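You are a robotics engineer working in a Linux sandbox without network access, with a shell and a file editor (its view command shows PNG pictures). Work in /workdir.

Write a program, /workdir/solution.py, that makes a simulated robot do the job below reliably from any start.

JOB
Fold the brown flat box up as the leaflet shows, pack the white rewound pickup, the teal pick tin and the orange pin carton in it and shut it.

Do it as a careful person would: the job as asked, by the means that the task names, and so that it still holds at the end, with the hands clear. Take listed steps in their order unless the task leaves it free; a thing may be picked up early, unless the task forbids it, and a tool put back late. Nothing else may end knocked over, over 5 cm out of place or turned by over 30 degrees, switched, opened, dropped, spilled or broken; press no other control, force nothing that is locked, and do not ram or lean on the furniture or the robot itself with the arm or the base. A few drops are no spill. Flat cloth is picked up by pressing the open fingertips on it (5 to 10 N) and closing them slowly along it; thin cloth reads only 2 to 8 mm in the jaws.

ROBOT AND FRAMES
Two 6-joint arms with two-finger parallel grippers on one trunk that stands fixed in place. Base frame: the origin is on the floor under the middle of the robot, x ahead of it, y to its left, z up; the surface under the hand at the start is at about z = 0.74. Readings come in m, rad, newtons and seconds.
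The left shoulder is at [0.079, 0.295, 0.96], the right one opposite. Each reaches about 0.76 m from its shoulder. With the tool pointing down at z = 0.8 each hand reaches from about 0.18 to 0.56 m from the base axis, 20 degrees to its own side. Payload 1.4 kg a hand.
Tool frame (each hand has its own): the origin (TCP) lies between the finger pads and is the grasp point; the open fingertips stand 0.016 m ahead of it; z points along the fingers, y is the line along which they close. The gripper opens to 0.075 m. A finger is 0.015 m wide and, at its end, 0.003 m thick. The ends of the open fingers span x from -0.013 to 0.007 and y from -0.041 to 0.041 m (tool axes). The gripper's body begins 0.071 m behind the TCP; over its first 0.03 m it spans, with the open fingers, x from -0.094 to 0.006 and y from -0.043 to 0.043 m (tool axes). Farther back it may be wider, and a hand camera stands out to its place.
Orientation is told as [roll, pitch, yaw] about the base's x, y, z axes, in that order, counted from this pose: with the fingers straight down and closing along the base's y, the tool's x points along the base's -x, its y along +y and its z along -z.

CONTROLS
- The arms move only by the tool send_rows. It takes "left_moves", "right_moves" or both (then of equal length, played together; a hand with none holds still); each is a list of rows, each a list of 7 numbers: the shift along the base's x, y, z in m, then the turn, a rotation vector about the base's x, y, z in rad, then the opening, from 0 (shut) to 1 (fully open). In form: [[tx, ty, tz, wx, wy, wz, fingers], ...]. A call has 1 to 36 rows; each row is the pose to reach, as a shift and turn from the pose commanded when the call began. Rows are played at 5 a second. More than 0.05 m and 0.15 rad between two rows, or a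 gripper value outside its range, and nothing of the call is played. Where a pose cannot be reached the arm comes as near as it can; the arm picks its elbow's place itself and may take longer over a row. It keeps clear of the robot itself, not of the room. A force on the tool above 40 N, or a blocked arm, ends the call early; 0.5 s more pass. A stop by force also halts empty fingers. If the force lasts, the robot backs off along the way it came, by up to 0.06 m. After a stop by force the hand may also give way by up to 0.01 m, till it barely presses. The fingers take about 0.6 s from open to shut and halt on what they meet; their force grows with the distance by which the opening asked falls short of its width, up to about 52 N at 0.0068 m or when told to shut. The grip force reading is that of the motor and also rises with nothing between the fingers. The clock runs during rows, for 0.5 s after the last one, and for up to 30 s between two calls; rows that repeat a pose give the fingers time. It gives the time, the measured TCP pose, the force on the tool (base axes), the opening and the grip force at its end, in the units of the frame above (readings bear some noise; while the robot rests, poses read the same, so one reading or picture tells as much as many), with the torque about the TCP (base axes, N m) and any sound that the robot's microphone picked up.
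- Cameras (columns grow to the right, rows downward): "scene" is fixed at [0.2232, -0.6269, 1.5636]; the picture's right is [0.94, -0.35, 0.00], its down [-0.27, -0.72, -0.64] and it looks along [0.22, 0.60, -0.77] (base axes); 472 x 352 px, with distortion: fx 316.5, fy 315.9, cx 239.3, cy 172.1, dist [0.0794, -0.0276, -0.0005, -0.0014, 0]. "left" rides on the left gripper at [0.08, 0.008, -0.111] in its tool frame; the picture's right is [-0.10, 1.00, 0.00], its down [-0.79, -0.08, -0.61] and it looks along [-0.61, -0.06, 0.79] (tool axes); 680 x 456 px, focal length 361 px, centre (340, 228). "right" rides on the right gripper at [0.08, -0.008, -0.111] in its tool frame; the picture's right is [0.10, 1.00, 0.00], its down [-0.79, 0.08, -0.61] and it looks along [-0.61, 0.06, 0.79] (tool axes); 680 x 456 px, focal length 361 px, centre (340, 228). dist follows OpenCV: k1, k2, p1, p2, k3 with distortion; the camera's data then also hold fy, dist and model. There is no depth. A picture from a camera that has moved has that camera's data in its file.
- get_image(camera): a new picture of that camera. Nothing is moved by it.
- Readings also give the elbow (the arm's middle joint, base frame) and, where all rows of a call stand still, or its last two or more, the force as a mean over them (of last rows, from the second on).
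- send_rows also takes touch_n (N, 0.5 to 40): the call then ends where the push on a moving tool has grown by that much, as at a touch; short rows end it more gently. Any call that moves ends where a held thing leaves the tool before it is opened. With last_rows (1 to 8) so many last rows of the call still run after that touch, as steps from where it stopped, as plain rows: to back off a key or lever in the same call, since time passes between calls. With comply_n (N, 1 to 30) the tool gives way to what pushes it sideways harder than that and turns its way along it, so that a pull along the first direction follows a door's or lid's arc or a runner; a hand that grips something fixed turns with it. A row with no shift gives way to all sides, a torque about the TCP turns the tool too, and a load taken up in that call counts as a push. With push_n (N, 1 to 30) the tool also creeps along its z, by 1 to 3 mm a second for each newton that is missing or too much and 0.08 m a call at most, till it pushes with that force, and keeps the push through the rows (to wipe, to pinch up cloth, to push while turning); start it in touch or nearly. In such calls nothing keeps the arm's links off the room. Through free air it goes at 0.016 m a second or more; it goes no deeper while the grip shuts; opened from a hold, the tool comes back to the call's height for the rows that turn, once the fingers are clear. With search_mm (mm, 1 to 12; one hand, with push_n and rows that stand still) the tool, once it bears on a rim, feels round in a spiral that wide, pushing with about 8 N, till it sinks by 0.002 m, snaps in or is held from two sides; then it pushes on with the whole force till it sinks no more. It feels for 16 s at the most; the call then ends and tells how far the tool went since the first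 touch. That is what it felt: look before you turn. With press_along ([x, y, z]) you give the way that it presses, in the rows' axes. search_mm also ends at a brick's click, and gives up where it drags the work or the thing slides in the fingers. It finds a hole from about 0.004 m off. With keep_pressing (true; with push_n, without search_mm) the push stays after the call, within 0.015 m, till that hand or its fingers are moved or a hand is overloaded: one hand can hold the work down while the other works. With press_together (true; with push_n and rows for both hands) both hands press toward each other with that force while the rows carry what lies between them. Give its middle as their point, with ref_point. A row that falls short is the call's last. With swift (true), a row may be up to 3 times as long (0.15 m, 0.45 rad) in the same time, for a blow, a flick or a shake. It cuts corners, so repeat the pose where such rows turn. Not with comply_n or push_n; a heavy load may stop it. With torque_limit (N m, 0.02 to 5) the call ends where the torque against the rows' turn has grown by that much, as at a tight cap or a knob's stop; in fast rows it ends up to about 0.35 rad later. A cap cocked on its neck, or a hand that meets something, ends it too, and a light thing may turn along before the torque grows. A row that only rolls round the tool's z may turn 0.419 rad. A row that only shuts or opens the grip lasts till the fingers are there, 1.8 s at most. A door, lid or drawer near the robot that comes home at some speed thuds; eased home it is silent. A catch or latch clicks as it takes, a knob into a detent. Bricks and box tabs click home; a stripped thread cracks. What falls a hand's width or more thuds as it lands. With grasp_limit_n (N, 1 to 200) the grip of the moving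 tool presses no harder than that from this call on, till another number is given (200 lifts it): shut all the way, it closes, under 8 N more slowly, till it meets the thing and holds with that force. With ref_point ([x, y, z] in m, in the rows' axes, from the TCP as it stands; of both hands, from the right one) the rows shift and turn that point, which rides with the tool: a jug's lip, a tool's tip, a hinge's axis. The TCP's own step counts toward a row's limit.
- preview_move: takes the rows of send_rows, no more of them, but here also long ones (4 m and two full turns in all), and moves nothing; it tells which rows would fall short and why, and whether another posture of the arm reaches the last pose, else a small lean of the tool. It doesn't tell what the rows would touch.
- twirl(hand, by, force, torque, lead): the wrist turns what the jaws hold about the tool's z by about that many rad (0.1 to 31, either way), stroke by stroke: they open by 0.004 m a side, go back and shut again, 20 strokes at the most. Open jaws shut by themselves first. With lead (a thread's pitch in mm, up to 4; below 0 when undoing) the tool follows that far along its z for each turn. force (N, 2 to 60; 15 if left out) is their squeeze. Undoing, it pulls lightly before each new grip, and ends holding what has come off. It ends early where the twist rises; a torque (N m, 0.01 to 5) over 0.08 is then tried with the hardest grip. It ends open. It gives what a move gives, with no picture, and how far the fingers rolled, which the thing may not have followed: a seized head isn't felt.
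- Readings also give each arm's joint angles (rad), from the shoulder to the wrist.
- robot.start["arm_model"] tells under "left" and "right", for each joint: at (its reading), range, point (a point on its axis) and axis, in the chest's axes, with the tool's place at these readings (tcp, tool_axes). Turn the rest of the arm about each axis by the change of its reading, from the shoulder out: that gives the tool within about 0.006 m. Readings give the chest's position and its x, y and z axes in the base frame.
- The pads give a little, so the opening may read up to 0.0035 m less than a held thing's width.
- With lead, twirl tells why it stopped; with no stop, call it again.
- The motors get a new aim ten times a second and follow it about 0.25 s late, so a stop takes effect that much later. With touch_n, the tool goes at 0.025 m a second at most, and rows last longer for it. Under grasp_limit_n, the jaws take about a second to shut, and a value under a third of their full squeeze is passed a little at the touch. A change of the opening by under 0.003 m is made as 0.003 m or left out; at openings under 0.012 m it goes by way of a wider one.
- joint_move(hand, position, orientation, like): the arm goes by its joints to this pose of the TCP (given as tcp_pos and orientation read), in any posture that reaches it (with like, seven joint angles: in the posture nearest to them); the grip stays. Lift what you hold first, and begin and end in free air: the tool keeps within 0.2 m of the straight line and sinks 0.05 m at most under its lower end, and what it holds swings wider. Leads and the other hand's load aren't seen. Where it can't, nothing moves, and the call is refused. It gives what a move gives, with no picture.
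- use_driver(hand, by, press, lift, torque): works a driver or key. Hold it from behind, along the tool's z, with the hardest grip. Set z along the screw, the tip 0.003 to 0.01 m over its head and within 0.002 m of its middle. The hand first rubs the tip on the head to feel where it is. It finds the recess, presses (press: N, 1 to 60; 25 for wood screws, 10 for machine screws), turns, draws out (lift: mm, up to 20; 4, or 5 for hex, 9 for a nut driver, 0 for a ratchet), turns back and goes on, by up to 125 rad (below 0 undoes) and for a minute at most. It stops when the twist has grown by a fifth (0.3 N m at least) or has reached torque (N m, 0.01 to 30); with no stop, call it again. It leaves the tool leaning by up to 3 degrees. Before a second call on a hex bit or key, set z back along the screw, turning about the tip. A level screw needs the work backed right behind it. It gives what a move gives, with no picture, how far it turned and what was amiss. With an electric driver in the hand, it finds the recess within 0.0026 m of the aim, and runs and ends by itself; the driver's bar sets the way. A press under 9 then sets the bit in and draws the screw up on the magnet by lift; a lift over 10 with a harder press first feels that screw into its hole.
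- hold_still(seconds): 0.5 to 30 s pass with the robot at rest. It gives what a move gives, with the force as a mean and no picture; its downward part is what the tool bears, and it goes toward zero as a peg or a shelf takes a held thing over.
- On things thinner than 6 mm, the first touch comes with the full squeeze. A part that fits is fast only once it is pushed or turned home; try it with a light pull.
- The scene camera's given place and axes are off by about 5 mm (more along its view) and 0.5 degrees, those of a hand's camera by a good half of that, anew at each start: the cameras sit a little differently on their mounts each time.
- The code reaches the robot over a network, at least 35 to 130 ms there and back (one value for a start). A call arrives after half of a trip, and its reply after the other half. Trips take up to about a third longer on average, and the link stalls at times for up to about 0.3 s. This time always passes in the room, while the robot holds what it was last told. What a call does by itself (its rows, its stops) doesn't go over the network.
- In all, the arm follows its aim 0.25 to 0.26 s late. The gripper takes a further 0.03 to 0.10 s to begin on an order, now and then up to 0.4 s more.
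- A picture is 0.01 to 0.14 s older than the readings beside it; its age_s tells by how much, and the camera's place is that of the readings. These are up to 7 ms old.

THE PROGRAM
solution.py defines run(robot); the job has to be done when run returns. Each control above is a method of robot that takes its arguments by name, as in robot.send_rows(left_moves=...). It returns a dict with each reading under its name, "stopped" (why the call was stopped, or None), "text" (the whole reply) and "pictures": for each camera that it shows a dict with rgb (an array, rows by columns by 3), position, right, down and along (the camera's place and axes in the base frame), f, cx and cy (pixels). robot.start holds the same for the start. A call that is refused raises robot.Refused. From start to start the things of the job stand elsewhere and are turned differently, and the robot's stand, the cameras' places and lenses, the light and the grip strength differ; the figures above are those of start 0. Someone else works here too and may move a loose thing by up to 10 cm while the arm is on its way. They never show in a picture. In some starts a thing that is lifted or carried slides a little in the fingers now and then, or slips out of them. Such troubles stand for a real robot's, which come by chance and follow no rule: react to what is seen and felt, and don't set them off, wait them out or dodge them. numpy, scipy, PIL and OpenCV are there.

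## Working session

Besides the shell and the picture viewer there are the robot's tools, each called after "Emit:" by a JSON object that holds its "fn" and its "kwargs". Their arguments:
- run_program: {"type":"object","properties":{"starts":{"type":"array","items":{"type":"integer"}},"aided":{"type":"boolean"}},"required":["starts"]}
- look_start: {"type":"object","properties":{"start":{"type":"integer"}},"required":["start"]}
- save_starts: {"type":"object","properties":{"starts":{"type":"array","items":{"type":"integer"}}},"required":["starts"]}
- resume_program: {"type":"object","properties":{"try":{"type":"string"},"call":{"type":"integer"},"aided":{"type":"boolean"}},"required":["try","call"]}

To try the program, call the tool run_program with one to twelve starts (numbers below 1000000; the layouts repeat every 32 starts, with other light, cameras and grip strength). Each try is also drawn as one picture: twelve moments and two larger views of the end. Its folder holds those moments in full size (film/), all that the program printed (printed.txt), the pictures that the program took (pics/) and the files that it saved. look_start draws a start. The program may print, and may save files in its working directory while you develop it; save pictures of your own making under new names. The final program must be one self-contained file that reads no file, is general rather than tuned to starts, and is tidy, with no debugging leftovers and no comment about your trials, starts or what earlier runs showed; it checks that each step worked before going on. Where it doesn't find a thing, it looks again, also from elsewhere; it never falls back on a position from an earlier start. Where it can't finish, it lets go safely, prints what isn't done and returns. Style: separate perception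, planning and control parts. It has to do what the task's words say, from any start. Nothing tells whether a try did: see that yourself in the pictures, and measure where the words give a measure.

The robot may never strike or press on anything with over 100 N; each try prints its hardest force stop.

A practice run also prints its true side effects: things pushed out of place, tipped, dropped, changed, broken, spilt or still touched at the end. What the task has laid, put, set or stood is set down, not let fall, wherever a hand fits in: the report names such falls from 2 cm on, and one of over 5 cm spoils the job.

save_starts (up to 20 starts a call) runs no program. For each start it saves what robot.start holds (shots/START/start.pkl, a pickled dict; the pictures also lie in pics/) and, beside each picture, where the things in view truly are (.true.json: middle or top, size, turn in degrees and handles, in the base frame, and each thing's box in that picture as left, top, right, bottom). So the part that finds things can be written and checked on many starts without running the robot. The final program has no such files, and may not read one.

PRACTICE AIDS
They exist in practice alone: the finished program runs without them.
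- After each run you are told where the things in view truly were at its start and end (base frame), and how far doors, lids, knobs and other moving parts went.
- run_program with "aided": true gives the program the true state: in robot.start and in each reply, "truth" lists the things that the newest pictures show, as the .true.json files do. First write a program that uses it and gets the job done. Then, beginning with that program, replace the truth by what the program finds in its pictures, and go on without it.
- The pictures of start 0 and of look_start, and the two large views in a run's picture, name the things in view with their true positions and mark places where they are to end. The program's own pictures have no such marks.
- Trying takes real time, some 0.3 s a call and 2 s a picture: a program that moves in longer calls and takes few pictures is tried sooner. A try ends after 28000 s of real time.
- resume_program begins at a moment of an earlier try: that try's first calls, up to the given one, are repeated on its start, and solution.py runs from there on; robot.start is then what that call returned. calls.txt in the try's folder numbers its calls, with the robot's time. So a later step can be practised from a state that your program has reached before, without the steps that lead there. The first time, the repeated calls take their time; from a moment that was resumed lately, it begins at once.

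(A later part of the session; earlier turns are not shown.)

```bash
cd /workdir; cat dev/p1_vis.py
```

```text
from p0_geo import *  # DEV
# ============================================================================
# Perception
# ============================================================================

UNSEEN_EDGE = 0.15


class Shot:
    """A picture with its camera's pose in the base frame."""

    def __init__(self, picture, hand=None, joints=None):
        self.hand, self.joints = hand, joints
        axes = np.array([picture["right"], picture["down"], picture["along"]], float).T
        self.told = pose(picture["position"], Rotation.from_matrix(axes).as_matrix())
        self.camera = self.told
        self.focal = np.array([picture["f"], picture.get("fy", picture["f"])])
        self.centre = np.array([picture["cx"], picture["cy"]]) - 0.5
        self.distortion = picture.get("dist")
        self.rgb = cv2.GaussianBlur(np.asarray(picture["rgb"], np.float32), (0, 0), 0.7)
        self.light = self.rgb.mean(-1)
        logs = np.log(self.rgb + 4)
        self.warmth = logs[..., 0] - logs[..., 2]
        self.green = logs[..., 1] - (logs[..., 0] + logs[..., 2]) / 2
        self.hidden = np.zeros(self.light.shape, np.uint8)

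    def hide_gripper(self, tool, width):
        """Marks the part of the picture that the camera's own gripper covers."""
        fingers = finger_edges(width)
        finger = np.r_[fingers[len(fingers) // 2:], np.array([(7, 27, -45), (7, 27, -71), (7, 0, -71)]) * MM + width / 2 * Y]
        for part in (finger, finger * [1, -1, 1], GRIPPER_BODY):
            pixels = self.pixels(apply(inverse(self.told) @ tool, part))
            cv2.fillConvexPoly(self.hidden, cv2.convexHull(np.int32(np.clip(pixels, -2000, 2000))), 1)
        self.hidden = cv2.dilate(self.hidden, np.ones((11, 11), np.uint8))

    def tints(self):
        """Warmth, green and lightness, each against that of the grey mat."""
        grey = ((np.abs(self.warmth) < 0.27) & (np.abs(self.green) < 0.07) & (self.light > 70) & (self.light < 185)
                & (self.hidden == 0))
        warmth, green, light = (np.median(image[grey]) if grey.any() else usual
                                for image, usual in ((self.warmth, 0), (self.green, 0), (self.light, 120)))
        return self.warmth - warmth, self.green - green, self.light / light

    def on_level(self, pixel, height):
        """The point at a height that a pixel of an undistorted picture shows."""
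        ray = self.camera[:3, :3] @ [*((pixel - self.centre) / self.focal), 1.0]
        return self.camera[:3, 3] + ray * (height - self.camera[2, 3]) / min(ray[2], -1e-3)

    def pixels(self, points):
        """Pixels of points given in the camera's frame."""
        flat = points[..., :2] / np.maximum(points[..., 2:], 0.01)
        if self.distortion is not None:
            k1, k2, p1, p2, k3 = self.distortion
            a, b = np.clip(flat[..., 0], -1.1, 1.1), np.clip(flat[..., 1], -1.1, 1.1)
            r2 = a * a + b * b
            gain = 1 + k1 * r2 + k2 * r2 ** 2 + k3 * r2 ** 3
            flat = np.stack([a * gain + 2 * p1 * a * b + p2 * (r2 + 2 * a * a),
                             b * gain + p1 * (r2 + 2 * b * b) + 2 * p2 * a * b], -1)
        return flat * self.focal + self.centre

    def project(self, points):
        return self.pixels(apply(inverse(self.camera), points))

    def inside(self, pixels, border=1):
        height, width = self.light.shape
        return ((pixels[..., 0] >= border) & (pixels[..., 0] <= width - 1 - border)
                & (pixels[..., 1] >= border) & (pixels[..., 1] <= height - 1 - border))

    def cut_edges(self):
        """From 0 where the picture is smooth, over a little on a plain line, to 1 on the dark flutes of cut card."""
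        light = np.log(self.light + 10)
        slope = np.linalg.norm([cv2.Sobel(image, cv2.CV_32F, *order) / 8 for image in (light, self.warmth)
                                for order in ((1, 0), (0, 1))], axis=0)
        flutes = cv2.morphologyEx(light, cv2.MORPH_BLACKHAT, np.ones((7, 7), np.uint8)) * (self.warmth > 0.25)
        strength = 0.3 * np.minimum(slope / 0.08, 1) + 0.7 * np.minimum(flutes / 0.3, 1)
        return np.where(self.hidden > 0, UNSEEN_EDGE, cv2.GaussianBlur(strength, (0, 0), 1.2))

    def card_evidence(self):
        """+1 where the picture shows card, -1 where it shows something else, 0 where the robot may hide it."""
        card = (self.warmth > 0.3) & (self.warmth < 0.95) & (self.green > 0.0) & (self.green < 0.25)
        return np.where((self.light < 55) | (self.hidden > 0), 0.0, np.where(card, 1.0, -1.0)).astype(np.float32)


def sample(image, pixels):
    return map_coordinates(image, [pixels[..., 1], pixels[..., 0]], order=1, cval=0.0)


def box_template(angles, eye, cell, size):
    """What the box covers of the table as +1 with a rim of -1, for an eye given in the box's frame."""
    mask, frames = np.zeros((size, size), np.uint8), panel_frames(angles)
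    for name, panel in PANELS.items():
        corners = apply(frames[name], np.c_[panel.outline, np.full(len(panel.outline), CARD)])
        shadow = eye + (corners - eye) * (eye[2] - CARD) / np.maximum(eye[2] - corners[:, 2:], 0.05)
        cv2.fillPoly(mask, [np.round((shadow[:, :2] / cell + size // 2) * 16).astype(np.int32)], 1, shift=4)
    width = 2 * int(round(0.016 / cell)) + 1
    kernel = cv2.getStructuringElement(cv2.MORPH_ELLIPSE, (width, width))
    rim = cv2.dilate(mask, kernel) - mask
    core = cv2.erode(mask, kernel)
    return mask - 0.6 * core.astype(np.float32) - rim


def search_box(shots, guess, angles, reach, turns, cell=0.004):
    """The box's pose by a template search on the table's plane, within a reach and some turns of a guess."""
    size, centre, yaws = 2 * int(0.28 / cell) + 1, guess[:2, 3], yaw_of(guess) + turns * DEG
    steps = np.arange(-int(reach / cell) - size // 2, int(reach / cell) + size // 2 + 1) * cell
    xs, ys = np.meshgrid(centre[0] + steps, centre[1] + steps)
    ground = np.stack([xs, ys, np.full_like(xs, TABLE_Z + CARD)], -1)
    evidence = sum(sample(shot.card_evidence(), shot.project(ground)) for shot in shots)
    evidence = np.clip(evidence, -1, 1).astype(np.float32)
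    template = box_template(angles, apply(inverse(guess), shots[0].camera[:3, 3]), cell, size).astype(np.float32)
    best = (-np.inf, None)
    for yaw in yaws:
        warp = cv2.getRotationMatrix2D((size // 2, size // 2), -yaw / DEG, 1.0)
        scores = cv2.matchTemplate(evidence, cv2.warpAffine(template, warp, (size, size)), cv2.TM_CCORR)
        row, column = np.unravel_index(scores.argmax(), scores.shape)
        if scores[row, column] > best[0]:
            place = row + size // 2, column + size // 2
            best = (scores[row, column], on_table(xs[place], ys[place], yaw))
    return best[1]


def rim_points(step=4 * MM):
    """Points along every panel's rim: the panel, the point, the outward direction and whether the rim is cut there."""
    names, points, normals, cut = [], [], [], []
    loops = [(name, panel.outline, panel.creases, 1) for name, panel in PANELS.items()]
    for name, loop, creases, way in loops + [("floor", slot, (), -1) for slot in SLOTS]:
        ends = np.roll(loop, -1, 0)
        way *= np.sign(np.sum(loop[:, 0] * ends[:, 1] - loop[:, 1] * ends[:, 0]))
        for index, (a, b) in enumerate(zip(loop, ends)):
            length = np.linalg.norm(b - a)
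            count = int((length - 4 * MM) / step)
            along = (b - a) / length
            for distance in 2 * MM + (np.arange(count) + 0.5) / max(count, 1) * (length - 4 * MM):
                names.append(name)
                points.append([*(a + distance * along), CARD / 2])
                normals.append([way * along[1], -way * along[0], 0])
                cut.append(index not in creases)
    return np.array(names), np.array(points), np.array(normals), np.array(cut)


RIM_NAMES, RIM_POINTS, RIM_NORMALS, RIM_CUT = rim_points()


def fold_points(frames, names, points):
    result = np.empty_like(points)
    for name in set(names):
        chosen = names == name
        result[chosen] = apply(frames[name], points[chosen])
    return result


def draw_box(shot, view, frames):
    """The box's silhouette, where view is the box's pose in the camera's frame."""
    mask = np.zeros(shot.light.shape, np.uint8)

    def corners(name, loop, height):
        points = apply(view @ frames[name], np.c_[loop, np.full(len(loop), height)])
        return np.round(np.clip(shot.pixels(points), -4000, 4000) * 16).astype(np.int32)

    for name, panel in PANELS.items():
        low, high = corners(name, panel.outline, 0.0), corners(name, panel.outline, CARD)
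        for face in (low, high):
            cv2.fillPoly(mask, [face], 1, shift=4)
        for i in range(len(low)):
            cv2.fillConvexPoly(mask, np.array([low[i - 1], low[i], high[i], high[i - 1]]), 1, shift=4)
        if name == "floor":
            for slot in SLOTS:
                cv2.fillPoly(mask, [corners(name, slot, CARD)], 0, shift=4)
    return mask


def steepest(lines, steps, index):
    """Where each line, sampled at half-pixel steps, falls most steeply in the three pixels after an index."""
    window = np.clip(index[:, None] + np.arange(-1, 8), 0, len(steps) - 1)
    fall = np.maximum(-np.diff(np.take_along_axis(lines, window, 1), axis=1), 0) ** 2 + 1e-9
    return steps[index + 3] + (fall @ (np.arange(-3.5, 4) * 0.5)) / fall.sum(1)


def softened(errors, span):
    """Residuals in which matches that are off by much of the searched span count little."""
    return 0.7 * np.sign(errors) * np.sqrt(np.log1p((6 * errors / span) ** 2))


class Matches:
    """Where a picture shows the card's border near the silhouette of the box as believed."""

    def __init__(self, shot, view, angles, span):
        frames = panel_frames(angles)

        def pixels(points):
            return shot.pixels(apply(view, fold_points(frames, RIM_NAMES, points)))

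        middle = pixels(RIM_POINTS)
        along = unit(pixels(RIM_POINTS + 1e-4 * np.cross(Z, RIM_NORMALS)) - middle + 1e-9)
        normal = np.c_[along[:, 1], -along[:, 0]]
        normal *= np.sign(np.sum(normal * (pixels(RIM_POINTS + 1e-4 * RIM_NORMALS) - middle), 1))[:, None]
        face = np.sign(np.sum(normal * (pixels(RIM_POINTS + 1e-4 * Z) - middle), 1))
        points = RIM_POINTS + face[:, None] * Z * CARD / 2
        here = pixels(points)
        steps = np.arange(-span - 3, span + 3.01, 0.5)
        lines = here[:, None] + normal[:, None] * steps[:, None]
        depth = apply(view, fold_points(frames, RIM_NAMES, points))[:, 2]
        free = sample(draw_box(shot, view, frames).astype(np.float32), here + 2.5 * normal) < 0.1
        usable = free & shot.inside(lines).all(1) & (depth > 0.04) & (sample(shot.hidden, here) == 0)

        warmth, light = sample(shot.warmth, lines), sample(shot.light, lines)
        drop = warmth[:, :-6] - warmth[:, 6:]
        lit = np.minimum(light[:, :-6], light[:, 6:]) > 42
        weight = np.exp(-0.5 * (steps[3:-3] / (1.2 * span)) ** 2)
        index = np.clip((drop * lit * weight).argmax(1), 1, drop.shape[1] - 2)
        rows = np.arange(len(index))
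        found = usable & lit[rows, index] & (drop[rows, index] > 0.15) & (warmth[rows, index] < 1.1)
        offset = steepest(sample(shot.rgb[..., 0] - shot.rgb[..., 2], lines), steps, index)

        self.shot = shot
        self.expected = RIM_NAMES[usable & (light[:, len(steps) // 2] > 42)]
        self.names, self.points, self.normal = RIM_NAMES[found], points[found], normal[found]
        self.target = (here + normal * offset[:, None])[found]

    def errors(self, view, angles):
        points = fold_points(panel_frames(angles), self.names, self.points)
        return np.sum((self.shot.pixels(apply(view, points)) - self.target) * self.normal, 1)


def nudged(frame, change):
    """A frame turned and shifted in its own axes."""
    return frame @ pose(change[3:6], turn(change[:3]))


class BoxFit:
    """The box's pose and fold angles, fitted to its silhouette in one picture.

    spread holds the uncertainty of the turn and the shift in the box's axes; loose maps the folds that
    may have moved to their uncertainty.
    """

    def __init__(self, shot, box, angles, spread, loose=None, spans=(20, 14, 9, 6, 4, 3)):
        loose = loose or {}
        scale = np.r_[spread, list(loose.values())]
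        view = inverse(shot.camera) @ box

        def state(x):
            change = x * scale
            bent = {name: angles.get(name, 0.0) + step for name, step in zip(loose, change[6:])}
            return nudged(view, change), {**angles, **bent}

        x = np.zeros(len(scale))
        for span in spans:
            matches = Matches(shot, *state(x), span)
            solution = least_squares(lambda x: np.r_[softened(matches.errors(*state(x)), span), x], x, max_nfev=15)
            x = solution.x
        self.shot = shot
        self.view, self.angles = state(x)
        self.box = shot.camera @ self.view
        self.information = (solution.jac.T @ solution.jac / np.outer(scale, scale))[:6, :6]
        self.agreeing = matches.names[np.abs(matches.errors(self.view, self.angles)) < 1.2]
        self.expected = matches.expected
        self.count = len(self.agreeing)
        self.share = self.count / max(len(self.expected), 1)


def branch(name):
    """A panel and all that hang on it."""
    return [name] + [far for near, panel in PANELS.items() if panel.parent == name for far in branch(near)]


def scan_fold(shot, view, angles, name, choices):
    """The angle of a fold at which the box best covers the card in a picture, with its cut edges on sharp lines."""
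    evidence, edges = shot.card_evidence(), shot.cut_edges()
    chosen = np.isin(RIM_NAMES, branch(name)) & RIM_CUT
    area = cv2.contourArea(np.float32(PANELS[name].outline * shot.focal[0] / np.linalg.norm(view[:3, 3])))
    scores = []
    for angle in choices:
        frames = panel_frames({**angles, name: angle})
        pixels = shot.pixels(apply(view, fold_points(frames, RIM_NAMES[chosen], RIM_POINTS[chosen])))
        sharp = np.where(shot.inside(pixels), sample(edges, pixels), UNSEEN_EDGE)
        scores.append(sharp.mean() + 0.5 * evidence[draw_box(shot, view, frames) > 0].sum() / area)
    shot.scores = scores  # DEV
    return choices[np.argmax(scores)]


def read_box(shot, box, angles, loose, doubts):
    """The best fit of the box near where it was, or failing that within a hand's breadth.

    Loose folds may have moved a little; doubts maps those that may be anywhere to their ranges. All in degrees.
    """
    angles = {name: angle * DEG for name, angle in angles.items()}
    loose = {name: 6 * DEG for name in (*loose, *doubts)}
    spread = np.array([0.015, 0.015, 0.04, 0.006, 0.006, 0.002])
    fit = BoxFit(shot, box, angles, spread, loose)
    if fit.share < 0.8:
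        found = search_box([shot], box, angles, 0.13, np.arange(-45, 46, 3))
        fit = max(fit, BoxFit(shot, found, angles, spread, loose), key=lambda fit: fit.count)
    if not doubts:
        return fit
    angles = dict(fit.angles)
    for name, (low, high) in doubts.items():
        angles[name] = scan_fold(shot, fit.view, angles, name, np.arange(low, high + 1, 2) * DEG)
    return BoxFit(shot, on_table(*fit.box[:2, 3], yaw_of(fit.box)), angles, spread, loose, spans=(9, 6, 4, 3))


class MountFit:
    """How a hand's camera truly sits on its mount, fitted to the outline of the hand's own fingertips."""

    SPREAD = np.array([0.005, 0.005, 0.005, 0.002, 0.002, 0.004])
    OUTLINE = np.array([(7, 10.7, -24), (7, 6.86, -15), (7, 5.41, -8), (7, 4.03, 0), (7, 2.08, 11), (7, 1.6, 12.15),
                        (7, 0.6, 12.15), (-8.65, 0, 11), (-18.3, 0, 0), (-27.2, 0, -14)]) * MM
    SAMPLES = (9, 7, 8, 11, 0, 4, 0, 11, 14)

    def __init__(self, shots, on_tool, width):
        light = np.mean([shot.light for shot in shots], 0)
        ends = np.array([(a + (b - a) * (k + 0.45) / count, a + (b - a) * (k + 0.55) / count) + width / 2 * Y
                         for a, b, count in zip(self.OUTLINE, self.OUTLINE[1:], self.SAMPLES) for k in range(count)])
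        ends = np.r_[ends, ends[:, ::-1] * [1, -1, 1]]

        def pixels(x):
            return shots[0].pixels(apply(inverse(nudged(on_tool, x * self.SPREAD)), ends))

        x = np.zeros(6)
        for span in (14, 10, 6, 3, 2):
            here, along = pixels(x).mean(1), unit(np.diff(pixels(x), axis=1)[:, 0])
            normal = np.c_[-along[:, 1], along[:, 0]]
            steps = np.arange(-span - 3, span + 3.01, 0.5)
            lines = sample(light, here[:, None] + normal[:, None] * steps[:, None])
            rise = (lines[:, 6:] - lines[:, :-6]) * (lines[:, :-6] < 85)
            found = rise.max(1) > 22
            target = here + normal * steepest(-lines, steps, rise.argmax(1))[:, None]
            solution = least_squares(lambda x: np.r_[softened(dot(pixels(x).mean(1) - target, normal)[found], span), x], x)
            x = solution.x
        self.change, self.weight = x * self.SPREAD, np.linalg.qr(solution.jac)[1] / self.SPREAD
        self.share = np.mean(found & (np.abs(dot(pixels(x).mean(1) - target, normal)) < 0.7))


class Sighting:
    """An item's pose on the table, fitted to the outline of a patch of its colour."""

    DIRECTIONS = np.array([(np.cos(angle), np.sin(angle)) for angle in np.arange(24) * np.pi / 12])

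    def __init__(self, shot, item, pixels, level):
        middle = shot.on_level(pixels.mean(0), level + item.coloured[:, 2].mean())
        scale = np.linalg.norm(middle - shot.camera[:3, 3]) / shot.focal[0]
        reach = (pixels @ self.DIRECTIONS.T).max(0) + 0.5

        def placed(x):
            return pose((*(middle[:2] + 0.02 * x[:2]), level), turn(x[2] * Z))

        def residuals(x):
            errors = (shot.project(apply(placed(x), item.coloured)) @ self.DIRECTIONS.T).max(0) - reach
            return errors - np.clip(errors.mean(), -1.5, 1.5)

        yaw = min(np.arange(0, 180, 15) * DEG, key=lambda yaw: np.sum(residuals(np.array([0, 0, yaw])) ** 2))
        solution = least_squares(residuals, [0, 0, yaw], max_nfev=20)
        self.pose = placed(solution.x)
        self.doubt = (np.sqrt(np.mean(solution.fun ** 2)) + 0.5) * scale


def colour_masks(shot, name):
    """The pixels that surely have an item's colour, and masks that may each hold the whole of it."""
    warmth, green, light = shot.tints()
    if name == "pickup":
        white = (light > 1.42) & (np.abs(warmth) < 0.25) & (np.abs(green) < 0.08)
        return white, [white, white & (light > 1.6)]
    if name == "tin":
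        teal = (warmth < -0.3) & (green > 0.17)
        return teal, [teal]
    red = (warmth / 2 - green > 0.33) & (light > 0.3)
    return red & (warmth > 0.9), [red, (warmth > 0.45) | (light > 1.55)]


def sight(shot, name, level=TABLE_Z):
    """Every patch in a hand's picture that looks like an item and is seen whole."""
    sure, masks = colour_masks(shot, name)
    sightings = []
    for mask in masks:
        mask = cv2.morphologyEx(np.uint8(mask), cv2.MORPH_OPEN, np.ones((3, 3), np.uint8))
        mask = cv2.morphologyEx(mask, cv2.MORPH_CLOSE, np.ones((5, 5), np.uint8))
        for contour in cv2.findContours(mask, cv2.RETR_EXTERNAL, cv2.CHAIN_APPROX_NONE)[0]:
            pixels = contour[:, 0]
            whole = shot.inside(pixels, 3).all() and not shot.hidden[pixels[:, 1], pixels[:, 0]].any()
            if whole and 150 < cv2.contourArea(contour) < 40000:
                patch = cv2.fillPoly(np.zeros_like(mask), [contour], 1) > 0
                if sure[patch].mean() > 0.04:
                    sightings.append(Sighting(shot, ITEMS[name], pixels.astype(float), level))
    return [sighting for sighting in sightings if sighting.doubt < 2.2 * MM]


class Table:
    """Where the table bears more than the blank and the items, and where its near edge runs."""

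    CELL = 4 * MM
    CORNER = np.array([0.0, -0.6])

    def __init__(self, shots, box, items):
        xs, ys = np.meshgrid(np.arange(225), np.arange(300), indexing="ij")
        self.ground = ground = np.dstack([np.dstack([xs, ys]) * self.CELL + self.CORNER, np.full(xs.shape, TABLE_Z)])
        bare, seen = np.zeros((2, *xs.shape))
        for shot in shots:
            warmth, green, light = shot.tints()
            mat = (np.abs(warmth) < 0.15) & (np.abs(green) < 0.06) & (light > 0.55) & (light < 1.3)
            pixels = shot.project(ground)
            shown = sample(np.float32(shot.hidden == 0), pixels) * (apply(inverse(shot.camera), ground)[..., 2] > 0.05)
            bare += shown * sample(np.float32(mat), pixels)
            seen += shown
        blank = np.zeros(xs.shape, np.uint8)
        for panel in PANELS.values():
            cv2.fillPoly(blank, [self.cells(apply(box, np.c_[panel.outline, panel.outline[:, 0] * 0]))[:, ::-1]], 1)
        blank = cv2.dilate(blank, np.ones((5, 5), np.uint8)) > 0
        free = cv2.morphologyEx(np.uint8((bare > 0.45 * seen + 0.1) | blank), cv2.MORPH_OPEN, np.ones((5, 5), np.uint8))
        labels = cv2.connectedComponents(free, connectivity=4)[1]
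        free = labels == labels[tuple(self.cells(box[:3, 3]))]
        mat = free & ~blank
        columns = mat.any(0) & (np.abs(ground[0, :, 1] - box[1, 3]) < 0.3)
        self.edge = self.CORNER[0] + np.percentile(mat.argmax(0)[columns], 30) * self.CELL
        rows = mat.any(1) & (np.abs(ground[:, 0, 0] - self.edge - 0.2) < 0.15)
        left_edge = ground[0, -1, 1] - np.median(mat[:, ::-1].argmax(1)[rows]) * self.CELL
        free |= np.abs(ground[..., 1] - left_edge - 0.035) < 0.05
        for name, place in items.items():
            free |= ITEMS[name].distance(apply(inverse(place), ground)) < 16 * MM
        taken = np.uint8(~free & (ground[..., 0] > self.edge + 0.02))
        self.taken = cv2.morphologyEx(taken, cv2.MORPH_OPEN, np.ones((3, 3), np.uint8)) > 0

    def cells(self, points):
        return np.clip(np.round((points[..., :2] - self.CORNER) / self.CELL), 0, (224, 299)).astype(np.int32)
```

```bash
cd /workdir; cat tmp/short.sh; cat runs/072_start23/cks.txt; grep -n "shut1\|\] [0-9]*s \(over\|bent\|dipped\|peeled\|pressed\|shut\)\|fit shut\|^shut" runs/072_start23/log.txt | cut -c1-330 | tail -40; ls runs/072_start23 runs/072_start23/film
```

```text
#!/bin/bash
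# usage: short.sh run pattern
f=/workdir/runs/$1/log.txt; [ -f $f ] || f=/workdir/runs/$1/printed.txt
sed -E 's/ (LS|RS)=(89|9[0-3]) / /g; s/ (LS|RS)=(89|9[0-3]) / /g; s/ (lfe|rfe|lbe|rbe)=(8[0-9]|90)\b//g; s/ box\[[^]]*\] -?[0-9]+ t0//' $f | grep -E "${2:-.}" | cut -c1-${3:-170}
s5 123
roll5_0 126
r130 130
s6 138
wing4_0 141
s7 152
wing3_0 155
s8 166
back2_0 169
s9 189
carton_0 189
carton_1 203
tin_0 219
pickup_0 235
shut1_0 251
shut1_1 271
45:[211] 588s over: LS=90 RS=92 lfe=90 rfe=90 lbe=85 FW=89 top=81 IW=98 BW=38 lid=1 lw=101 box[396, -25, 741] -90 t0 |r tip[-10.8, 1.4, 61.9] P[-0.2, -0.4, 2.8] w33
52:[227] 618s over: RS=92 lfe=90 rfe=90 lbe=85 rbe=88 FW=89 top=81 IW=98 BW=39 rw=98 box[396, -23, 741] -91 t0 |r tip[48.7, 3.1, 58.4] P[-1.2, -1.4, 6.3] w47
59:[243] 645s over: LS=90 lfe=90 rfe=90 lbe=85 rbe=88 FW=89 top=81 IW=98 BW=39 lw=101 box[396, -23, 741] -91 t0 |l tip[-55.3, 7.2, 63.1] P[0.2, 0.5, -4.6] w18
65:  [251] fit shut l n238 s0.98 d[-0.5, 0.5, -2.3] 0.0 lw=111/101
66:shut left 0
67:[254] 668s over: RS=92 rfe=90 lbe=89 rbe=89 top=81 IW=98 BW=80 lid=4 flap=81 lw=101 rw=98 box[338, -21, 741] -91 t0 |l tip[-12.7, -28.1, 83.1] P[1.1, -1.8, -2.0] w75 |r tip[116.3, -67.9, 16.0] P[-2.4, 1.5, -2.9] w0
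68:[255] 670s bent -6.7 1.5: LS=90 RS=92 rfe=90 lbe=89 rbe=89 top=81 BW=81 lid=7 flap=91 lw=101 rw=98 box[335, -20, 741] -91 t0 |l tip[-13.1, -5.4, 77.5] P[1.4, 0.7, -2.6] w44
69:[256] 671s bent -3.5 0.2: LS=90 RS=92 rfe=90 lbe=89 rbe=89 top=81 BW=82 lid=7 flap=93 lw=101 rw=98 box[335, -20, 741] -91 t0 |l tip[-13.3, -8.6, 75.9] P[0.3, -1.0, -0.1] w44
70:[257] 672s bent -10.7 -0.5: LS=90 RS=92 rfe=90 lbe=89 rbe=89 top=81 BW=82 lid=14 flap=103 lw=101 rw=98 box[335, -20, 741] -91 t0 |l tip[-12.8, -5.9, 72.1] P[2.2, -2.1, -5.4] w44
71:[258] 673s bent -3.0 -2.0: LS=90 RS=92 rfe=90 lbe=88 rbe=88 top=81 BW=61 lid=49 flap=89 lw=101 rw=98 box[335, -20, 741] -91 t0 |l tip[-13.4, -14.9, 62.0] P[1.8, -2.2, -3.6] w44
72:[259] 674s bent -4.4 -2.0: LS=90 RS=92 rfe=90 lbe=87 rbe=88 top=81 BW=53 lid=63 flap=88 lw=101 rw=98 box[335, -20, 741] -91 t0 |l tip[-12.5, -14.4, 55.7] P[0.4, -3.6, -0.5] w44
73:[260] 674s dipped -5.8: LS=90 RS=92 rfe=90 lbe=88 rbe=88 top=81 BW=50 lid=70 flap=88 lw=101 rw=98 box[335, -20, 741] -91 t0 |l tip[-12.2, -13.5, 52.4] P[0.2, -4.6, -0.6] w44
74:[261] 677s peeled: LS=90 RS=92 rfe=90 lbe=86 rbe=88 top=81 BW=40 lid=63 flap=86 lw=101 rw=98 box[333, -19, 741] -92 t0 |l tip[-12.1, -13.3, 54.2] P[0.5, -5.6, -1.7] w60
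75:[263] 680s pressed: LS=90 RS=92 lbe=83 rbe=87 top=81 IW=98 BW=14 lid=80 flap=85 lw=101 rw=98 box[315, -10, 742] -98 t1 |l tip[-13.3, -18.4, 43.0] P[-1.3, -4.5, -1.5] w63
76:[265] 689s shut: LS=90 RS=92 rfe=90 lbe=85 rbe=88 top=81 BW=42 lid=48 flap=67 lw=101 rw=98 box[306, -5, 741] -100 t0 |l tip[-14.3, -30.6, 116.1] P[0.7, -0.6, 1.5] w63
77:  [268] fit shut l n232 s0.93 d[-18.5, -89.6, -3.1] -8.2 BW?=32/35 lid?=48/45 flap?=110/67 lw=92/101
78:shut: not as it should be: back, lid
79:  [271] fit shut r n225 s0.99 d[0.4, 0.3, -0.1] 0.3 BW?=34/35 lid?=46/45 flap?=64/67 rw=89/98
80:shut right 1
81:[274] 715s over: LS=91 lfe=90 rbe=92 FW=90 top=81 IW=98 BW=64 lid=64 flap=67 lw=104 rw=99 box[306, -6, 741] -99 t0 |r tip[7.5, -2.8, 86.1] P[1.6, -11.3, 4.4] w75 |l tip[-92.4, -59.8, 42.7] P[9.6, 2.3, -26.0] w0
82:[275] 719s bent -4.8 1.5: LS=91 lfe=90 rbe=97 FW=90 top=81 IW=98 BW=66 lid=63 flap=101 lw=104 rw=99 box[305, -7, 741] -100 t0 |r tip[8.7, 17.3, 96.6] P[3.4, 1.4, 4.4] w51
83:[276] 719s bent -3.8 0.5: LS=91 lfe=90 rbe=97 FW=90 top=81 IW=98 BW=66 lid=63 flap=101 lw=104 rw=99 box[305, -8, 741] -100 t0 |r tip[9.1, 16.3, 96.9] P[3.8, 0.8, 4.9] w51
84:[277] 721s bent -25.8 -0.2: LS=91 lfe=90 rbe=100 FW=90 top=81 IW=98 BW=67 lid=63 flap=106 lw=105 rw=100 box[305, -8, 741] -100 t0 |r tip[5.8, 13.8, 70.3] P[2.6, -11.4, 4.3] w52
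85:[278] 722s bent -25.9 -2.0: LS=91 lfe=90 rbe=101 FW=90 top=81 IW=98 BW=67 lid=62 flap=95 lw=106 rw=100 box[305, -8, 741] -100 t0 |r tip[5.9, 12.8, 67.4] P[2.5, -14.3, 3.6] w52
86:[279] 723s bent -26.6 -2.0: LS=91 lfe=90 rbe=102 FW=90 top=81 IW=98 BW=68 lid=62 flap=68 lw=106 rw=100 box[304, -8, 741] -100 t0 |r tip[5.5, 12.8, 65.6] P[2.5, -15.8, 1.8] w52
87:[280] 724s dipped -27.1: LS=91 lfe=90 rbe=104 FW=90 top=81 IW=98 BW=69 lid=62 flap=68 lw=106 rw=100 box[304, -8, 741] -100 t0 |r tip[4.8, 12.9, 63.4] P[1.9, -15.4, -0.8] w52
88:[281] 726s peeled: LS=91 lfe=90 rbe=104 FW=90 top=81 IW=98 BW=70 lid=62 flap=68 lw=106 rw=101 box[304, -8, 741] -100 t0 |r tip[4.8, 9.9, 58.2] P[2.7, -14.5, 3.3] w67
89:[283] 729s pressed: lfe=90 lbe=88 rbe=88 FW=89 top=81 IW=98 BW=55 lid=68 flap=85 lw=105 rw=101 box[304, -8, 741] -100 t0 |r tip[6.2, 26.5, 51.0] P[2.5, -16.1, 3.0] w63
91:[286] 738s shut: LS=91 lfe=90 lbe=87 rbe=88 top=81 IW=98 BW=45 lid=49 flap=68 lw=101 rw=101 box[234, -1, 741] -104 t0 |r tip[12.4, -21.3, 117.8] P[0.6, -0.5, 2.2] w62
92:  [289] fit shut r n143 s0.70 d[10.2, -41.5, -0.8] -4.8 BW?=81/35 lid?=71/45 flap?=51/68
93:shut: not as it should be: back, lid
runs/072_start23:
calls.txt
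ck_back2_0.pkl
ck_carton_0.pkl
ck_carton_1.pkl
ck_pickup_0.pkl
ck_r130.pkl
ck_roll5_0.pkl
ck_s5.pkl
ck_s6.pkl
ck_s7.pkl
ck_s8.pkl
ck_s9.pkl
ck_shut1_0.pkl
ck_shut1_1.pkl
ck_tin_0.pkl
ck_wing3_0.pkl
ck_wing4_0.pkl
cks.txt
film
film.png
log.pkl
log.txt
pics
printed.txt
recs.pkl
solution.py

runs/072_start23/film:
00_335s.png
01_354s.png
02_395s.png
03_419s.png
04_443s.png
05_494s.png
06_525s.png
07_584s.png
08_618s.png
09_654s.png
10_726s.png
11_743s.png
```

View /workdir/runs/072_start23/film/09_654s.png

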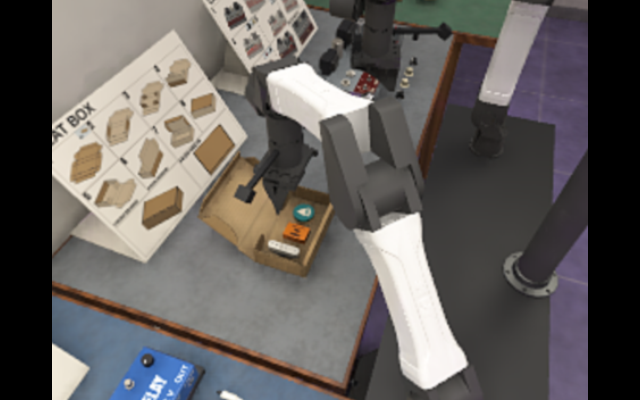

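```bash
cd /workdir; ls runs/072_start23/pics | tail -12; grep -l "bent" runs/0[45]*/printed.txt runs/0[45]*/log.txt 2>/dev/null; for r in 052 053 054 055; do echo == $r; (cat runs/${r}_start23/log.txt runs/${r}_start23/printed.txt 2>/dev/null) | grep -v "^ " | tail -16 | cut -c1-260; done
```

```text
285_left.json
285_left.png
295_left.json
295_left.png
298_left.json
298_left.png
316_left.json
316_left.png
319_right.json
319_right.png
338_right.json
338_right.png
runs/046_start23/printed.txt
runs/047_start23/printed.txt
runs/048_start23/printed.txt
runs/053_start23/printed.txt
runs/054_start23/printed.txt
runs/055_start23/printed.txt
runs/057_start16/printed.txt
runs/057_start7/printed.txt
== 052
[144] left off: BW=91 lid=48 flap=111 box[389, -26, 741] -91 t0 |r tip[11.6, -10.7, 76.1] P[-0.3, -0.6, -2.1] w44
[145] in 60 front[ 12. -34.  48.] t36 g3.4: BW=91 lid=60 flap=112 box[389, -26, 741] -91 t0 |r tip[11.9, -16.3, 61.3] P[-0.7, 1.9, -3.8] w44
[146] in 71 front[ 11. -31.  35.] t48 g1.2: BW=90 lid=69 flap=109 box[389, -25, 741] -91 t0 |r tip[11.5, -16.6, 50.8] P[-1.6, 5.2, -6.3] w43
CK in call 147
[148] horn 35 front[ 11. -36.  36.] t36 g1.5: BW=88 lid=65 flap=64 box[389, -25, 741] -91 t0 |r tip[11.0, -13.0, 52.8] P[-0.2, -0.9, -2.6] w56
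[149] horn 26 front[  9. -33.  40.] t28 g1.5: BW=83 lid=65 flap=65 box[389, -24, 741] -91 t0 |r tip[9.1, -5.8, 54.0] P[0.6, -4.0, -0.2] w62
[150] horn 20 front[ 13. -35.  36.] t23 g9.1: BW=83 lid=70 flap=61 box[390, -24, 747] -91 t6 |r tip[13.1, -5.4, 48.7] P[0.7, -9.9, -6.0] w64
[151] horn 15 front[ 15. -31.  36.] t19 g9.9: BW=83 lid=71 flap=66 box[391, -24, 752] -91 t11 |r tip[14.2, -0.9, 47.0] P[0.2, -9.9, -6.7] w64
[152] horn 4 front[ 12. -18.  44.] t11 g7.3: BW=83 lid=70 flap=80 box[394, -23, 761] -91 t21 |r tip[11.6, 13.0, 50.3] P[1.2, -11.9, -3.3] w63
[153] horn -5 front[11. -7. 47.] t5 g6.8: BW=83 lid=70 flap=92 box[397, -23, 767] -92 t27 |r tip[10.0, 24.1, 49.8] P[0.7, -12.5, -4.0] w63
[157] off: BW=55 lid=41 flap=65 box[327, -25, 741] -96 t0 |r tip[12.8, -16.7, 96.3] P[0.2, -0.3, 1.3] w62
[158] end: BW=55 lid=41 flap=65 box[327, -25, 741] -96 t0
== 053
[133] over: BW=91 lid=46 flap=55 box[388, -25, 741] -91 t0 |r tip[11.1, -20.9, 87.9] P[0.2, -1.8, -1.0] w72 |l tip[-92.4, -59.2, 41.0] P[1.3, 0.7, -14.5] w0
CK over call 133
46.80136931609323 156.15973613614867
[134] bent: BW=90 lid=43 flap=114 box[388, -25, 741] -91 t0 |r tip[11.1, -3.8, 77.8] P[0.2, -3.3, -0.1] w45
[135] dipped: BW=91 lid=67 flap=114 box[388, -26, 741] -91 t0 |r tip[11.0, -14.1, 49.3] P[-0.8, 1.2, -5.6] w45
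CK dipped call 135
[136] peel 32 g12.2: BW=83 lid=69 flap=112 box[388, -26, 741] -91 t0 |r tip[13.1, -10.1, 52.8] P[1.6, -12.3, -2.1] w46
[137] peel 25 g12.9: BW=83 lid=69 flap=110 box[389, -25, 744] -91 t3 |r tip[13.6, -7.2, 56.0] P[0.3, -12.6, -5.1] w47
[138] peel 14 g11.4: BW=84 lid=76 flap=109 box[392, -25, 758] -91 t17 |r tip[11.7, 3.0, 60.9] P[-0.3, -13.1, -3.4] w48
[139] peel 6 g8.2: BW=91 lid=75 flap=115 box[394, -26, 741] -90 t0 |r tip[12.3, -13.5, 51.9] P[0.9, -6.4, -0.3] w51
[140] peel -2 g0.1: BW=87 lid=95 flap=85 box[379, -29, 741] -91 t0 |r tip[13.7, -30.3, 45.5] P[1.2, -2.8, 0.3] w58
[141] peel -7 g0.0: BW=87 lid=96 flap=83 box[379, -29, 741] -91 t0 |r tip[16.1, -29.8, 44.0] P[0.0, -2.6, -9.4] w58
[143] shut: BW=87 lid=96 flap=83 box[379, -29, 741] -91 t0 |r tip[13.6, -28.3, 116.5] P[-0.1, -0.5, 2.3] w58
[144] end: BW=87 lid=96 flap=83 box[379, -29, 741] -91 t0
== 054
CK flap call 129
[133] over: BW=91 lid=47 flap=68 box[388, -24, 741] -91 t0 |r tip[11.2, -24.8, 93.7] P[-0.1, -1.5, -2.2] w72 |l tip[-91.6, -58.1, 41.9] P[0.6, 0.1, -14.5] w0
CK over call 133
46.80995509020951 161.85037816077053
[134] bent g0.8: BW=91 lid=50 flap=74 box[386, -26, 741] -92 t0 |r tip[11.2, -21.8, 91.5] P[1.0, -0.5, 0.7] w57
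[135] bent g0.2: BW=91 lid=54 flap=81 box[386, -26, 741] -92 t0 |r tip[12.4, -23.2, 87.2] P[0.8, 0.7, -0.3] w50
[136] bent g0.7: BW=90 lid=57 flap=95 box[386, -26, 741] -92 t0 |r tip[13.5, -21.6, 83.5] P[0.2, 1.7, -1.8] w42
[137] dipped: BW=85 lid=79 flap=99 box[395, -24, 741] -91 t0 |r tip[10.0, -21.9, 52.4] P[-1.5, 1.6, -6.1] w42
CK dipped call 137
[138] peel 18 g0.0: BW=86 lid=83 flap=93 box[388, -26, 741] -91 t0 |r tip[11.7, -27.0, 50.3] P[1.7, -4.6, 0.9] w45
[139] peel 11 g0.1: BW=86 lid=85 flap=92 box[384, -26, 741] -91 t0 |r tip[12.0, -30.2, 49.6] P[1.4, -3.8, 0.2] w48
[140] peel 4 g0.1: BW=87 lid=90 flap=89 box[374, -28, 741] -91 t0 |r tip[14.9, -36.4, 47.6] P[0.9, -3.0, 0.9] w55
[141] peel -2 g0.1: BW=88 lid=96 flap=84 box[368, -29, 742] -92 t0 |r tip[15.6, -39.5, 45.2] P[0.5, -2.4, 0.1] w60
[142] peel -7 g0.0: BW=88 lid=96 flap=84 box[368, -29, 741] -92 t0 |r tip[17.4, -39.8, 44.0] P[-0.2, -2.0, -9.8] w59
[144] shut: BW=87 lid=96 flap=83 box[368, -29, 741] -92 t0 |r tip[11.9, -36.0, 117.2] P[0.4, -0.3, 2.1] w60
[145] end: BW=87 lid=96 flap=83 box[368, -29, 741] -92 t0
== 055
[133] over: BW=91 lid=58 flap=68 box[388, -25, 741] -90 t0 |r tip[11.7, -32.9, 84.0] P[0.5, -1.1, -0.2] w72 |l tip[-96.3, -62.7, 38.3] P[-0.2, 0.2, -14.3] w0
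CK over call 133
56.994610809727845 163.0307326292393
[134] bent 4.2 1.5 g0.8: BW=84 lid=72 flap=98 box[388, -25, 741] -90 t0 |r tip[13.3, -20.1, 73.0] P[-0.8, 2.8, -2.1] w38
[135] bent 3.1 2.3 g1.1: BW=84 lid=72 flap=98 box[388, -25, 741] -90 t0 |r tip[13.5, -19.0, 73.3] P[0.1, 2.7, -0.5] w38
[136] bent 1.9 3.0 g1.4: BW=85 lid=76 flap=103 box[388, -25, 741] -90 t0 |r tip[13.9, -21.0, 64.6] P[-0.5, 3.4, -1.3] w38
[137] bent 1.8 3.3 g1.0: BW=85 lid=79 flap=103 box[389, -25, 741] -90 t0 |r tip[13.9, -22.3, 60.3] P[-0.8, 4.4, -2.9] w38
[138] bent 1.5 3.7 g1.2: BW=86 lid=82 flap=104 box[389, -25, 741] -90 t0 |r tip[13.7, -22.9, 55.5] P[-1.6, 6.1, -4.7] w38
[139] dipped 0.3: BW=86 lid=84 flap=104 box[390, -25, 741] -89 t0 |r tip[14.4, -22.3, 51.4] P[-2.9, 9.2, -7.6] w38
CK dipped call 139
[140] peeled: BW=89 lid=84 flap=94 box[390, -26, 742] -90 t0 |r tip[12.9, -27.5, 50.9] P[-0.2, -2.7, -0.4] w57
[142] pressed: BW=89 lid=95 flap=85 box[387, -27, 741] -90 t0 |r tip[15.6, -32.3, 44.2] P[-0.1, -2.3, -3.6] w62
[144] shut: BW=87 lid=95 flap=84 box[386, -27, 741] -90 t0 |r tip[13.1, -37.8, 117.6] P[-0.3, -0.4, 1.3] w62
[145] end: BW=87 lid=95 flap=84 box[386, -27, 741] -90 t0
```

```bash
cd /workdir; cat tmp/clr.py; cat dev/fake.py; cat dev/rd.py dev/t_read.py; grep -n "bent\|dipped\|peeled\|pressed\| over\| shut" runs/057_start16/printed.txt runs/057_start7/printed.txt | cut -c1-250 | tail -8
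```

```text
import sys; sys.path.insert(0,'/workdir/dev')
from p3_job import *
np.set_printoptions(precision=1,suppress=True,linewidth=200)
for step in ('catch',):
    r,hr=roles_of(step,'left')
    for e in r.eases:
        row=[]
        for he in hr.eases:
            hw=holding_ways(step,Site(np.eye(4),he),'right')[0]; T=cKDTree(apply(hw.pose,hand_points(0)))
            row.append(min(T.query(apply(w.pose,hand_points(w.width)))[0].min() for w in key_ways(step,Site(np.eye(4),e),'left'))/MM)
        print(e,np.array(row))
    print(hr.eases.tolist())
ang={'left side':92,'right side':92,'left front ear':88,'right front ear':88,'left back ear':84,'right back ear':84}
T=cKDTree(box_points(ang,3)[lambda_ok] if 0 else box_points(ang,3)[box_points(ang,3)[:,2]>.005])
for e in r.eases:
    f=Front(Site(np.eye(4),e),'left')
    print(e,np.array([T.query(apply(w.pose,hand_points(w.width)))[0].min()/MM for w in [f.sliding(11,0),f.sliding(0,0,7)]+[f.hooked(a) for a in (5,20,40,60,80)]]))
for st in ('catch','roll'):
  print(st,np.array([T.query(apply(holding_ways(st,Site(np.eye(4),he),'right')[0].pose,hand_points(0)))[0].min()/MM for he in hr.eases]))
"""offline robot that tracks its aims perfectly; checks reach and clearances"""
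from synth import *
import p4_run
class FakeRig(Rig):
    def __init__(s,start):
        s.arms={h:Arm(start,h) for h in HANDS}; s.heard=[]; s.t=0; s.worst={}; s.reply={'stopped':None}; s.job=None
        for a in s.arms.values(): a.aim=a.tool
    def wait(s,seconds=.5): s.t+=seconds
    def look(s,c): return None
    def settle(s): pass
    def send(s,orders,grip):
        n=len(next(iter(orders.values()))); s.t+=n*.2+.7; j=s.job
        if grip==22: s.heard=['click click']
        if j: lay=j.layout; bp=box_points(j.angles,4); tree=cKDTree(apply(j.box,bp))
        for i in range(n):
            for h,o in orders.items():
                a=s.arms[h]; told,way=o[i]
                if np.linalg.norm(told[:3,3]-a.told[:3,3])>.05: s.worst['ROW']=-1
                if np.linalg.norm(turn_vector(told[:3,:3]@a.told[:3,:3].T))>.15: s.worst['TURN']=-1
                a.joints=a.order_for(way.pose,way.effort,a.joints)[1]; a.told=told; a.aim=way.pose; a.grip=way.width/OPENING; a.effort=way.effort; a.width=way.width if grip!=18 else s.job.w
                s.low(h[0]+'sl',a.chain.slack(way.pose)*1000+8)
                if j:
                    P=hand_points(a.width); s.low(h[0]+'room',lay.room(way.pose[None],P)[0]*1000+6)
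                    s.low(h[0]+'body',tree.query(apply(way.pose,P[P[:,2]<-.045]),distance_upper_bound=.03)[0].min()*1000)
            P={h:apply(a.aim,hand_points(a.grip*OPENING)) for h,a in s.arms.items()}
            s.low('hands',cKDTree(P['left']).query(P['right'],distance_upper_bound=.03)[0].min()*1000)
        return None,n-1
    def low(s,k,v): s.worst[k]=min(s.worst.get(k,99),v)
def fakejob(k):
    st=pickle.load(open(f'/workdir/shots/{k}/start.pkl','rb')); lay,B=synth(k)
    class J(p4_run.Job):
        def __init__(s): s.rig=FakeRig(st); s.chains=lay.chains; s.box=B; s.angles={}; s.lines=[]; s.table=lay.table; s.items={n:tpose(L[k][f]) for n,f in FULL.items()}; s.packed={}; s.latched=False
        def survey(s): s.rig.move(**{h:[parked(h)] for h in HANDS}); s.rig.worst={}; s.rig.t=40; s.rig.job=s
        def inspect(s,hand,step,doubts=None): s.rig.move(**{hand:[box_view(s.chains[hand],hand,s.box,p4_run.VIEWS[step])]},step=.04); s.note('view '+step,hand)
        def spot_in_box(s,name,shot): s.packed[name]=inverse(s.box)@s.items.pop(name)
        def plan_packing(s,name): r=super().plan_packing(name); s.w=r[2]; return r
        def touch_mat(s,site,hand): return site,0.
        def withdraw(s): raise GiveUp('setback '+s.out.getvalue().splitlines()[-1])
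        def spot(s,*a): return True
        def ck(s,n): s.note(n); s.lines.append('\n   '+n) if s.lines and s.lines[-1][0]!='\n' else 0
        def carry(s,goal,hand): s.lines.append(f'>{hand[0]}{fmt(goal)}'); super().carry(goal,hand)
        def note(s,tag,*h):
            bad={k:round(v) for k,v in s.rig.worst.items() if v<8}; s.rig.worst={}
            if tag in('picked','over') or tag[:5]=='drawn': bad={k:v for k,v in bad.items() if k[1:] not in('room','body')}
            if bad: s.lines.append(f'{tag}/{h[0][0] if h else ""}{bad}'.replace("'",''))
    return J()
if __name__=='__main__':
    import io,contextlib
    p4_run.sight=lambda *a:[]
    for k in map(int,sys.argv[1:]):
        j=fakejob(k)
        j.out=io.StringIO()
        with contextlib.redirect_stdout(j.out):
            try:
                j.begin()
                while j.stages: j.next_stage()
            except GiveUp as e: j.lines.append(f'GIVEUP {e} at {j.stages[0]}')
        print(k,round(j.rig.t),' '.join(l for l in j.lines if l[0]!='\n'),flush=True)
"""offline replay of inspections"""
from h import *
from p4_run import *
def recs(run):
    log=pickle.load(open(f'/workdir/runs/{run}/log.pkl','rb')); out=[]
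    for r in pickle.load(open(f'/workdir/runs/{run}/recs.pkl','rb')):
        rig=Rig.__new__(Rig); rig.arms={r['hand']:pickle.loads(r['arm'])}
        r['shot']=(lambda rig=rig,r=r: rig.shot_of(r['hand'],log[r['i']][2]['pictures'][r['hand']])); r['run']=run; out.append(r)
    return out
def overlay(shot,view,angles,col=(0,255,255),im=None):
    if im is None: im=np.uint8(np.clip(shot.rgb[...,::-1],0,255)).copy()
    fr=panel_frames(angles)
    for n,p in PANELS.items():
        P=shot.pixels(apply(view@fr[n],np.c_[p.outline,np.full(len(p.outline),CARD/2)]))
        cv2.polylines(im,[np.int32(P*16)],True,col,1,cv2.LINE_AA,4)
    return im
from rd import *
import p1_vis
for run in sys.argv[1:]:
    line=[]
    for r in recs(run):
        if not r['doubts']: continue
        s=r['shot'](); f=read_box(s,r['box'],r['angles'],r['loose'],r['doubts'])
        line+=[f"{r['i']}:{SHORT[NAMES[k]]}={f.angles[k]/DEG:.0f}/{r['truth'].get(k)}" for k in r['doubts'] if abs(f.angles[k]/DEG-r['truth'].get(k,0))>3.5]+['.']
    print(run,' '.join(line))
runs/057_start7/printed.txt:108:[196] 523s bent -4.4 -0.1: RS=16 rfe=-1 lbe=89 rbe=1 top=80 IW=99 BW=86 lid=8 flap=94 lw=98 rw=36 box[336, 103, 741] -79 t0 |l tip[-12.2, -10.0, 75.7] P[-0.1, -1.4, -0.8] w43
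runs/057_start7/printed.txt:109:[197] 524s bent -8.6 -1.0: RS=16 rfe=-1 lbe=88 rbe=1 top=80 IW=99 BW=74 lid=29 flap=96 lw=98 rw=36 box[336, 103, 741] -79 t0 |l tip[-10.7, -9.0, 71.5] P[1.0, -1.6, -4.9] w43
runs/057_start7/printed.txt:110:[198] 525s bent -5.5 -2.0: RS=16 rfe=-1 lbe=88 FW=89 top=80 IW=99 BW=61 lid=52 flap=90 lw=98 rw=36 box[336, 103, 741] -79 t0 |l tip[-8.9, -13.3, 63.7] P[-1.2, -4.5, -0.2] w40
runs/057_start7/printed.txt:111:[199] 526s bent -7.2 -2.0: RS=16 rfe=-1 lbe=87 FW=89 top=80 IW=99 BW=56 lid=61 flap=89 lw=98 rw=36 box[336, 103, 741] -80 t0 |l tip[-8.6, -12.6, 60.1] P[-1.1, -3.9, -1.4] w40
runs/057_start7/printed.txt:112:[200] 527s dipped -7.1: RS=16 rfe=-1 lbe=88 FW=89 top=80 IW=99 BW=52 lid=68 flap=90 lw=98 rw=36 box[336, 103, 741] -80 t0 |l tip[-8.9, -13.3, 56.0] P[-1.1, -3.0, -2.7] w42
runs/057_start7/printed.txt:113:[201] 530s peeled: RS=16 rfe=-1 lbe=86 FW=89 top=80 IW=99 BW=44 lid=67 flap=78 lw=98 rw=36 box[335, 103, 741] -80 t0 |l tip[-10.3, -14.5, 55.2] P[-0.1, -4.6, -2.0] w59
runs/057_start7/printed.txt:114:[203] 534s pressed: LS=90 RS=16 lbe=86 FW=89 top=80 IW=99 BW=24 lid=82 flap=72 lw=98 rw=36 box[327, 106, 741] -84 t0 |l tip[-10.6, -14.3, 45.8] P[-1.4, -5.5, -1.1] w62
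runs/057_start7/printed.txt:115:[205] 543s shut: RS=16 rfe=-1 lbe=87 rbe=1 top=80 IW=98 BW=48 lid=50 flap=70 lw=98 rw=36 box[316, 110, 741] -86 t0 |l tip[-13.4, -34.6, 116.9] P[-0.4, -0.6, 3.4] w62
```

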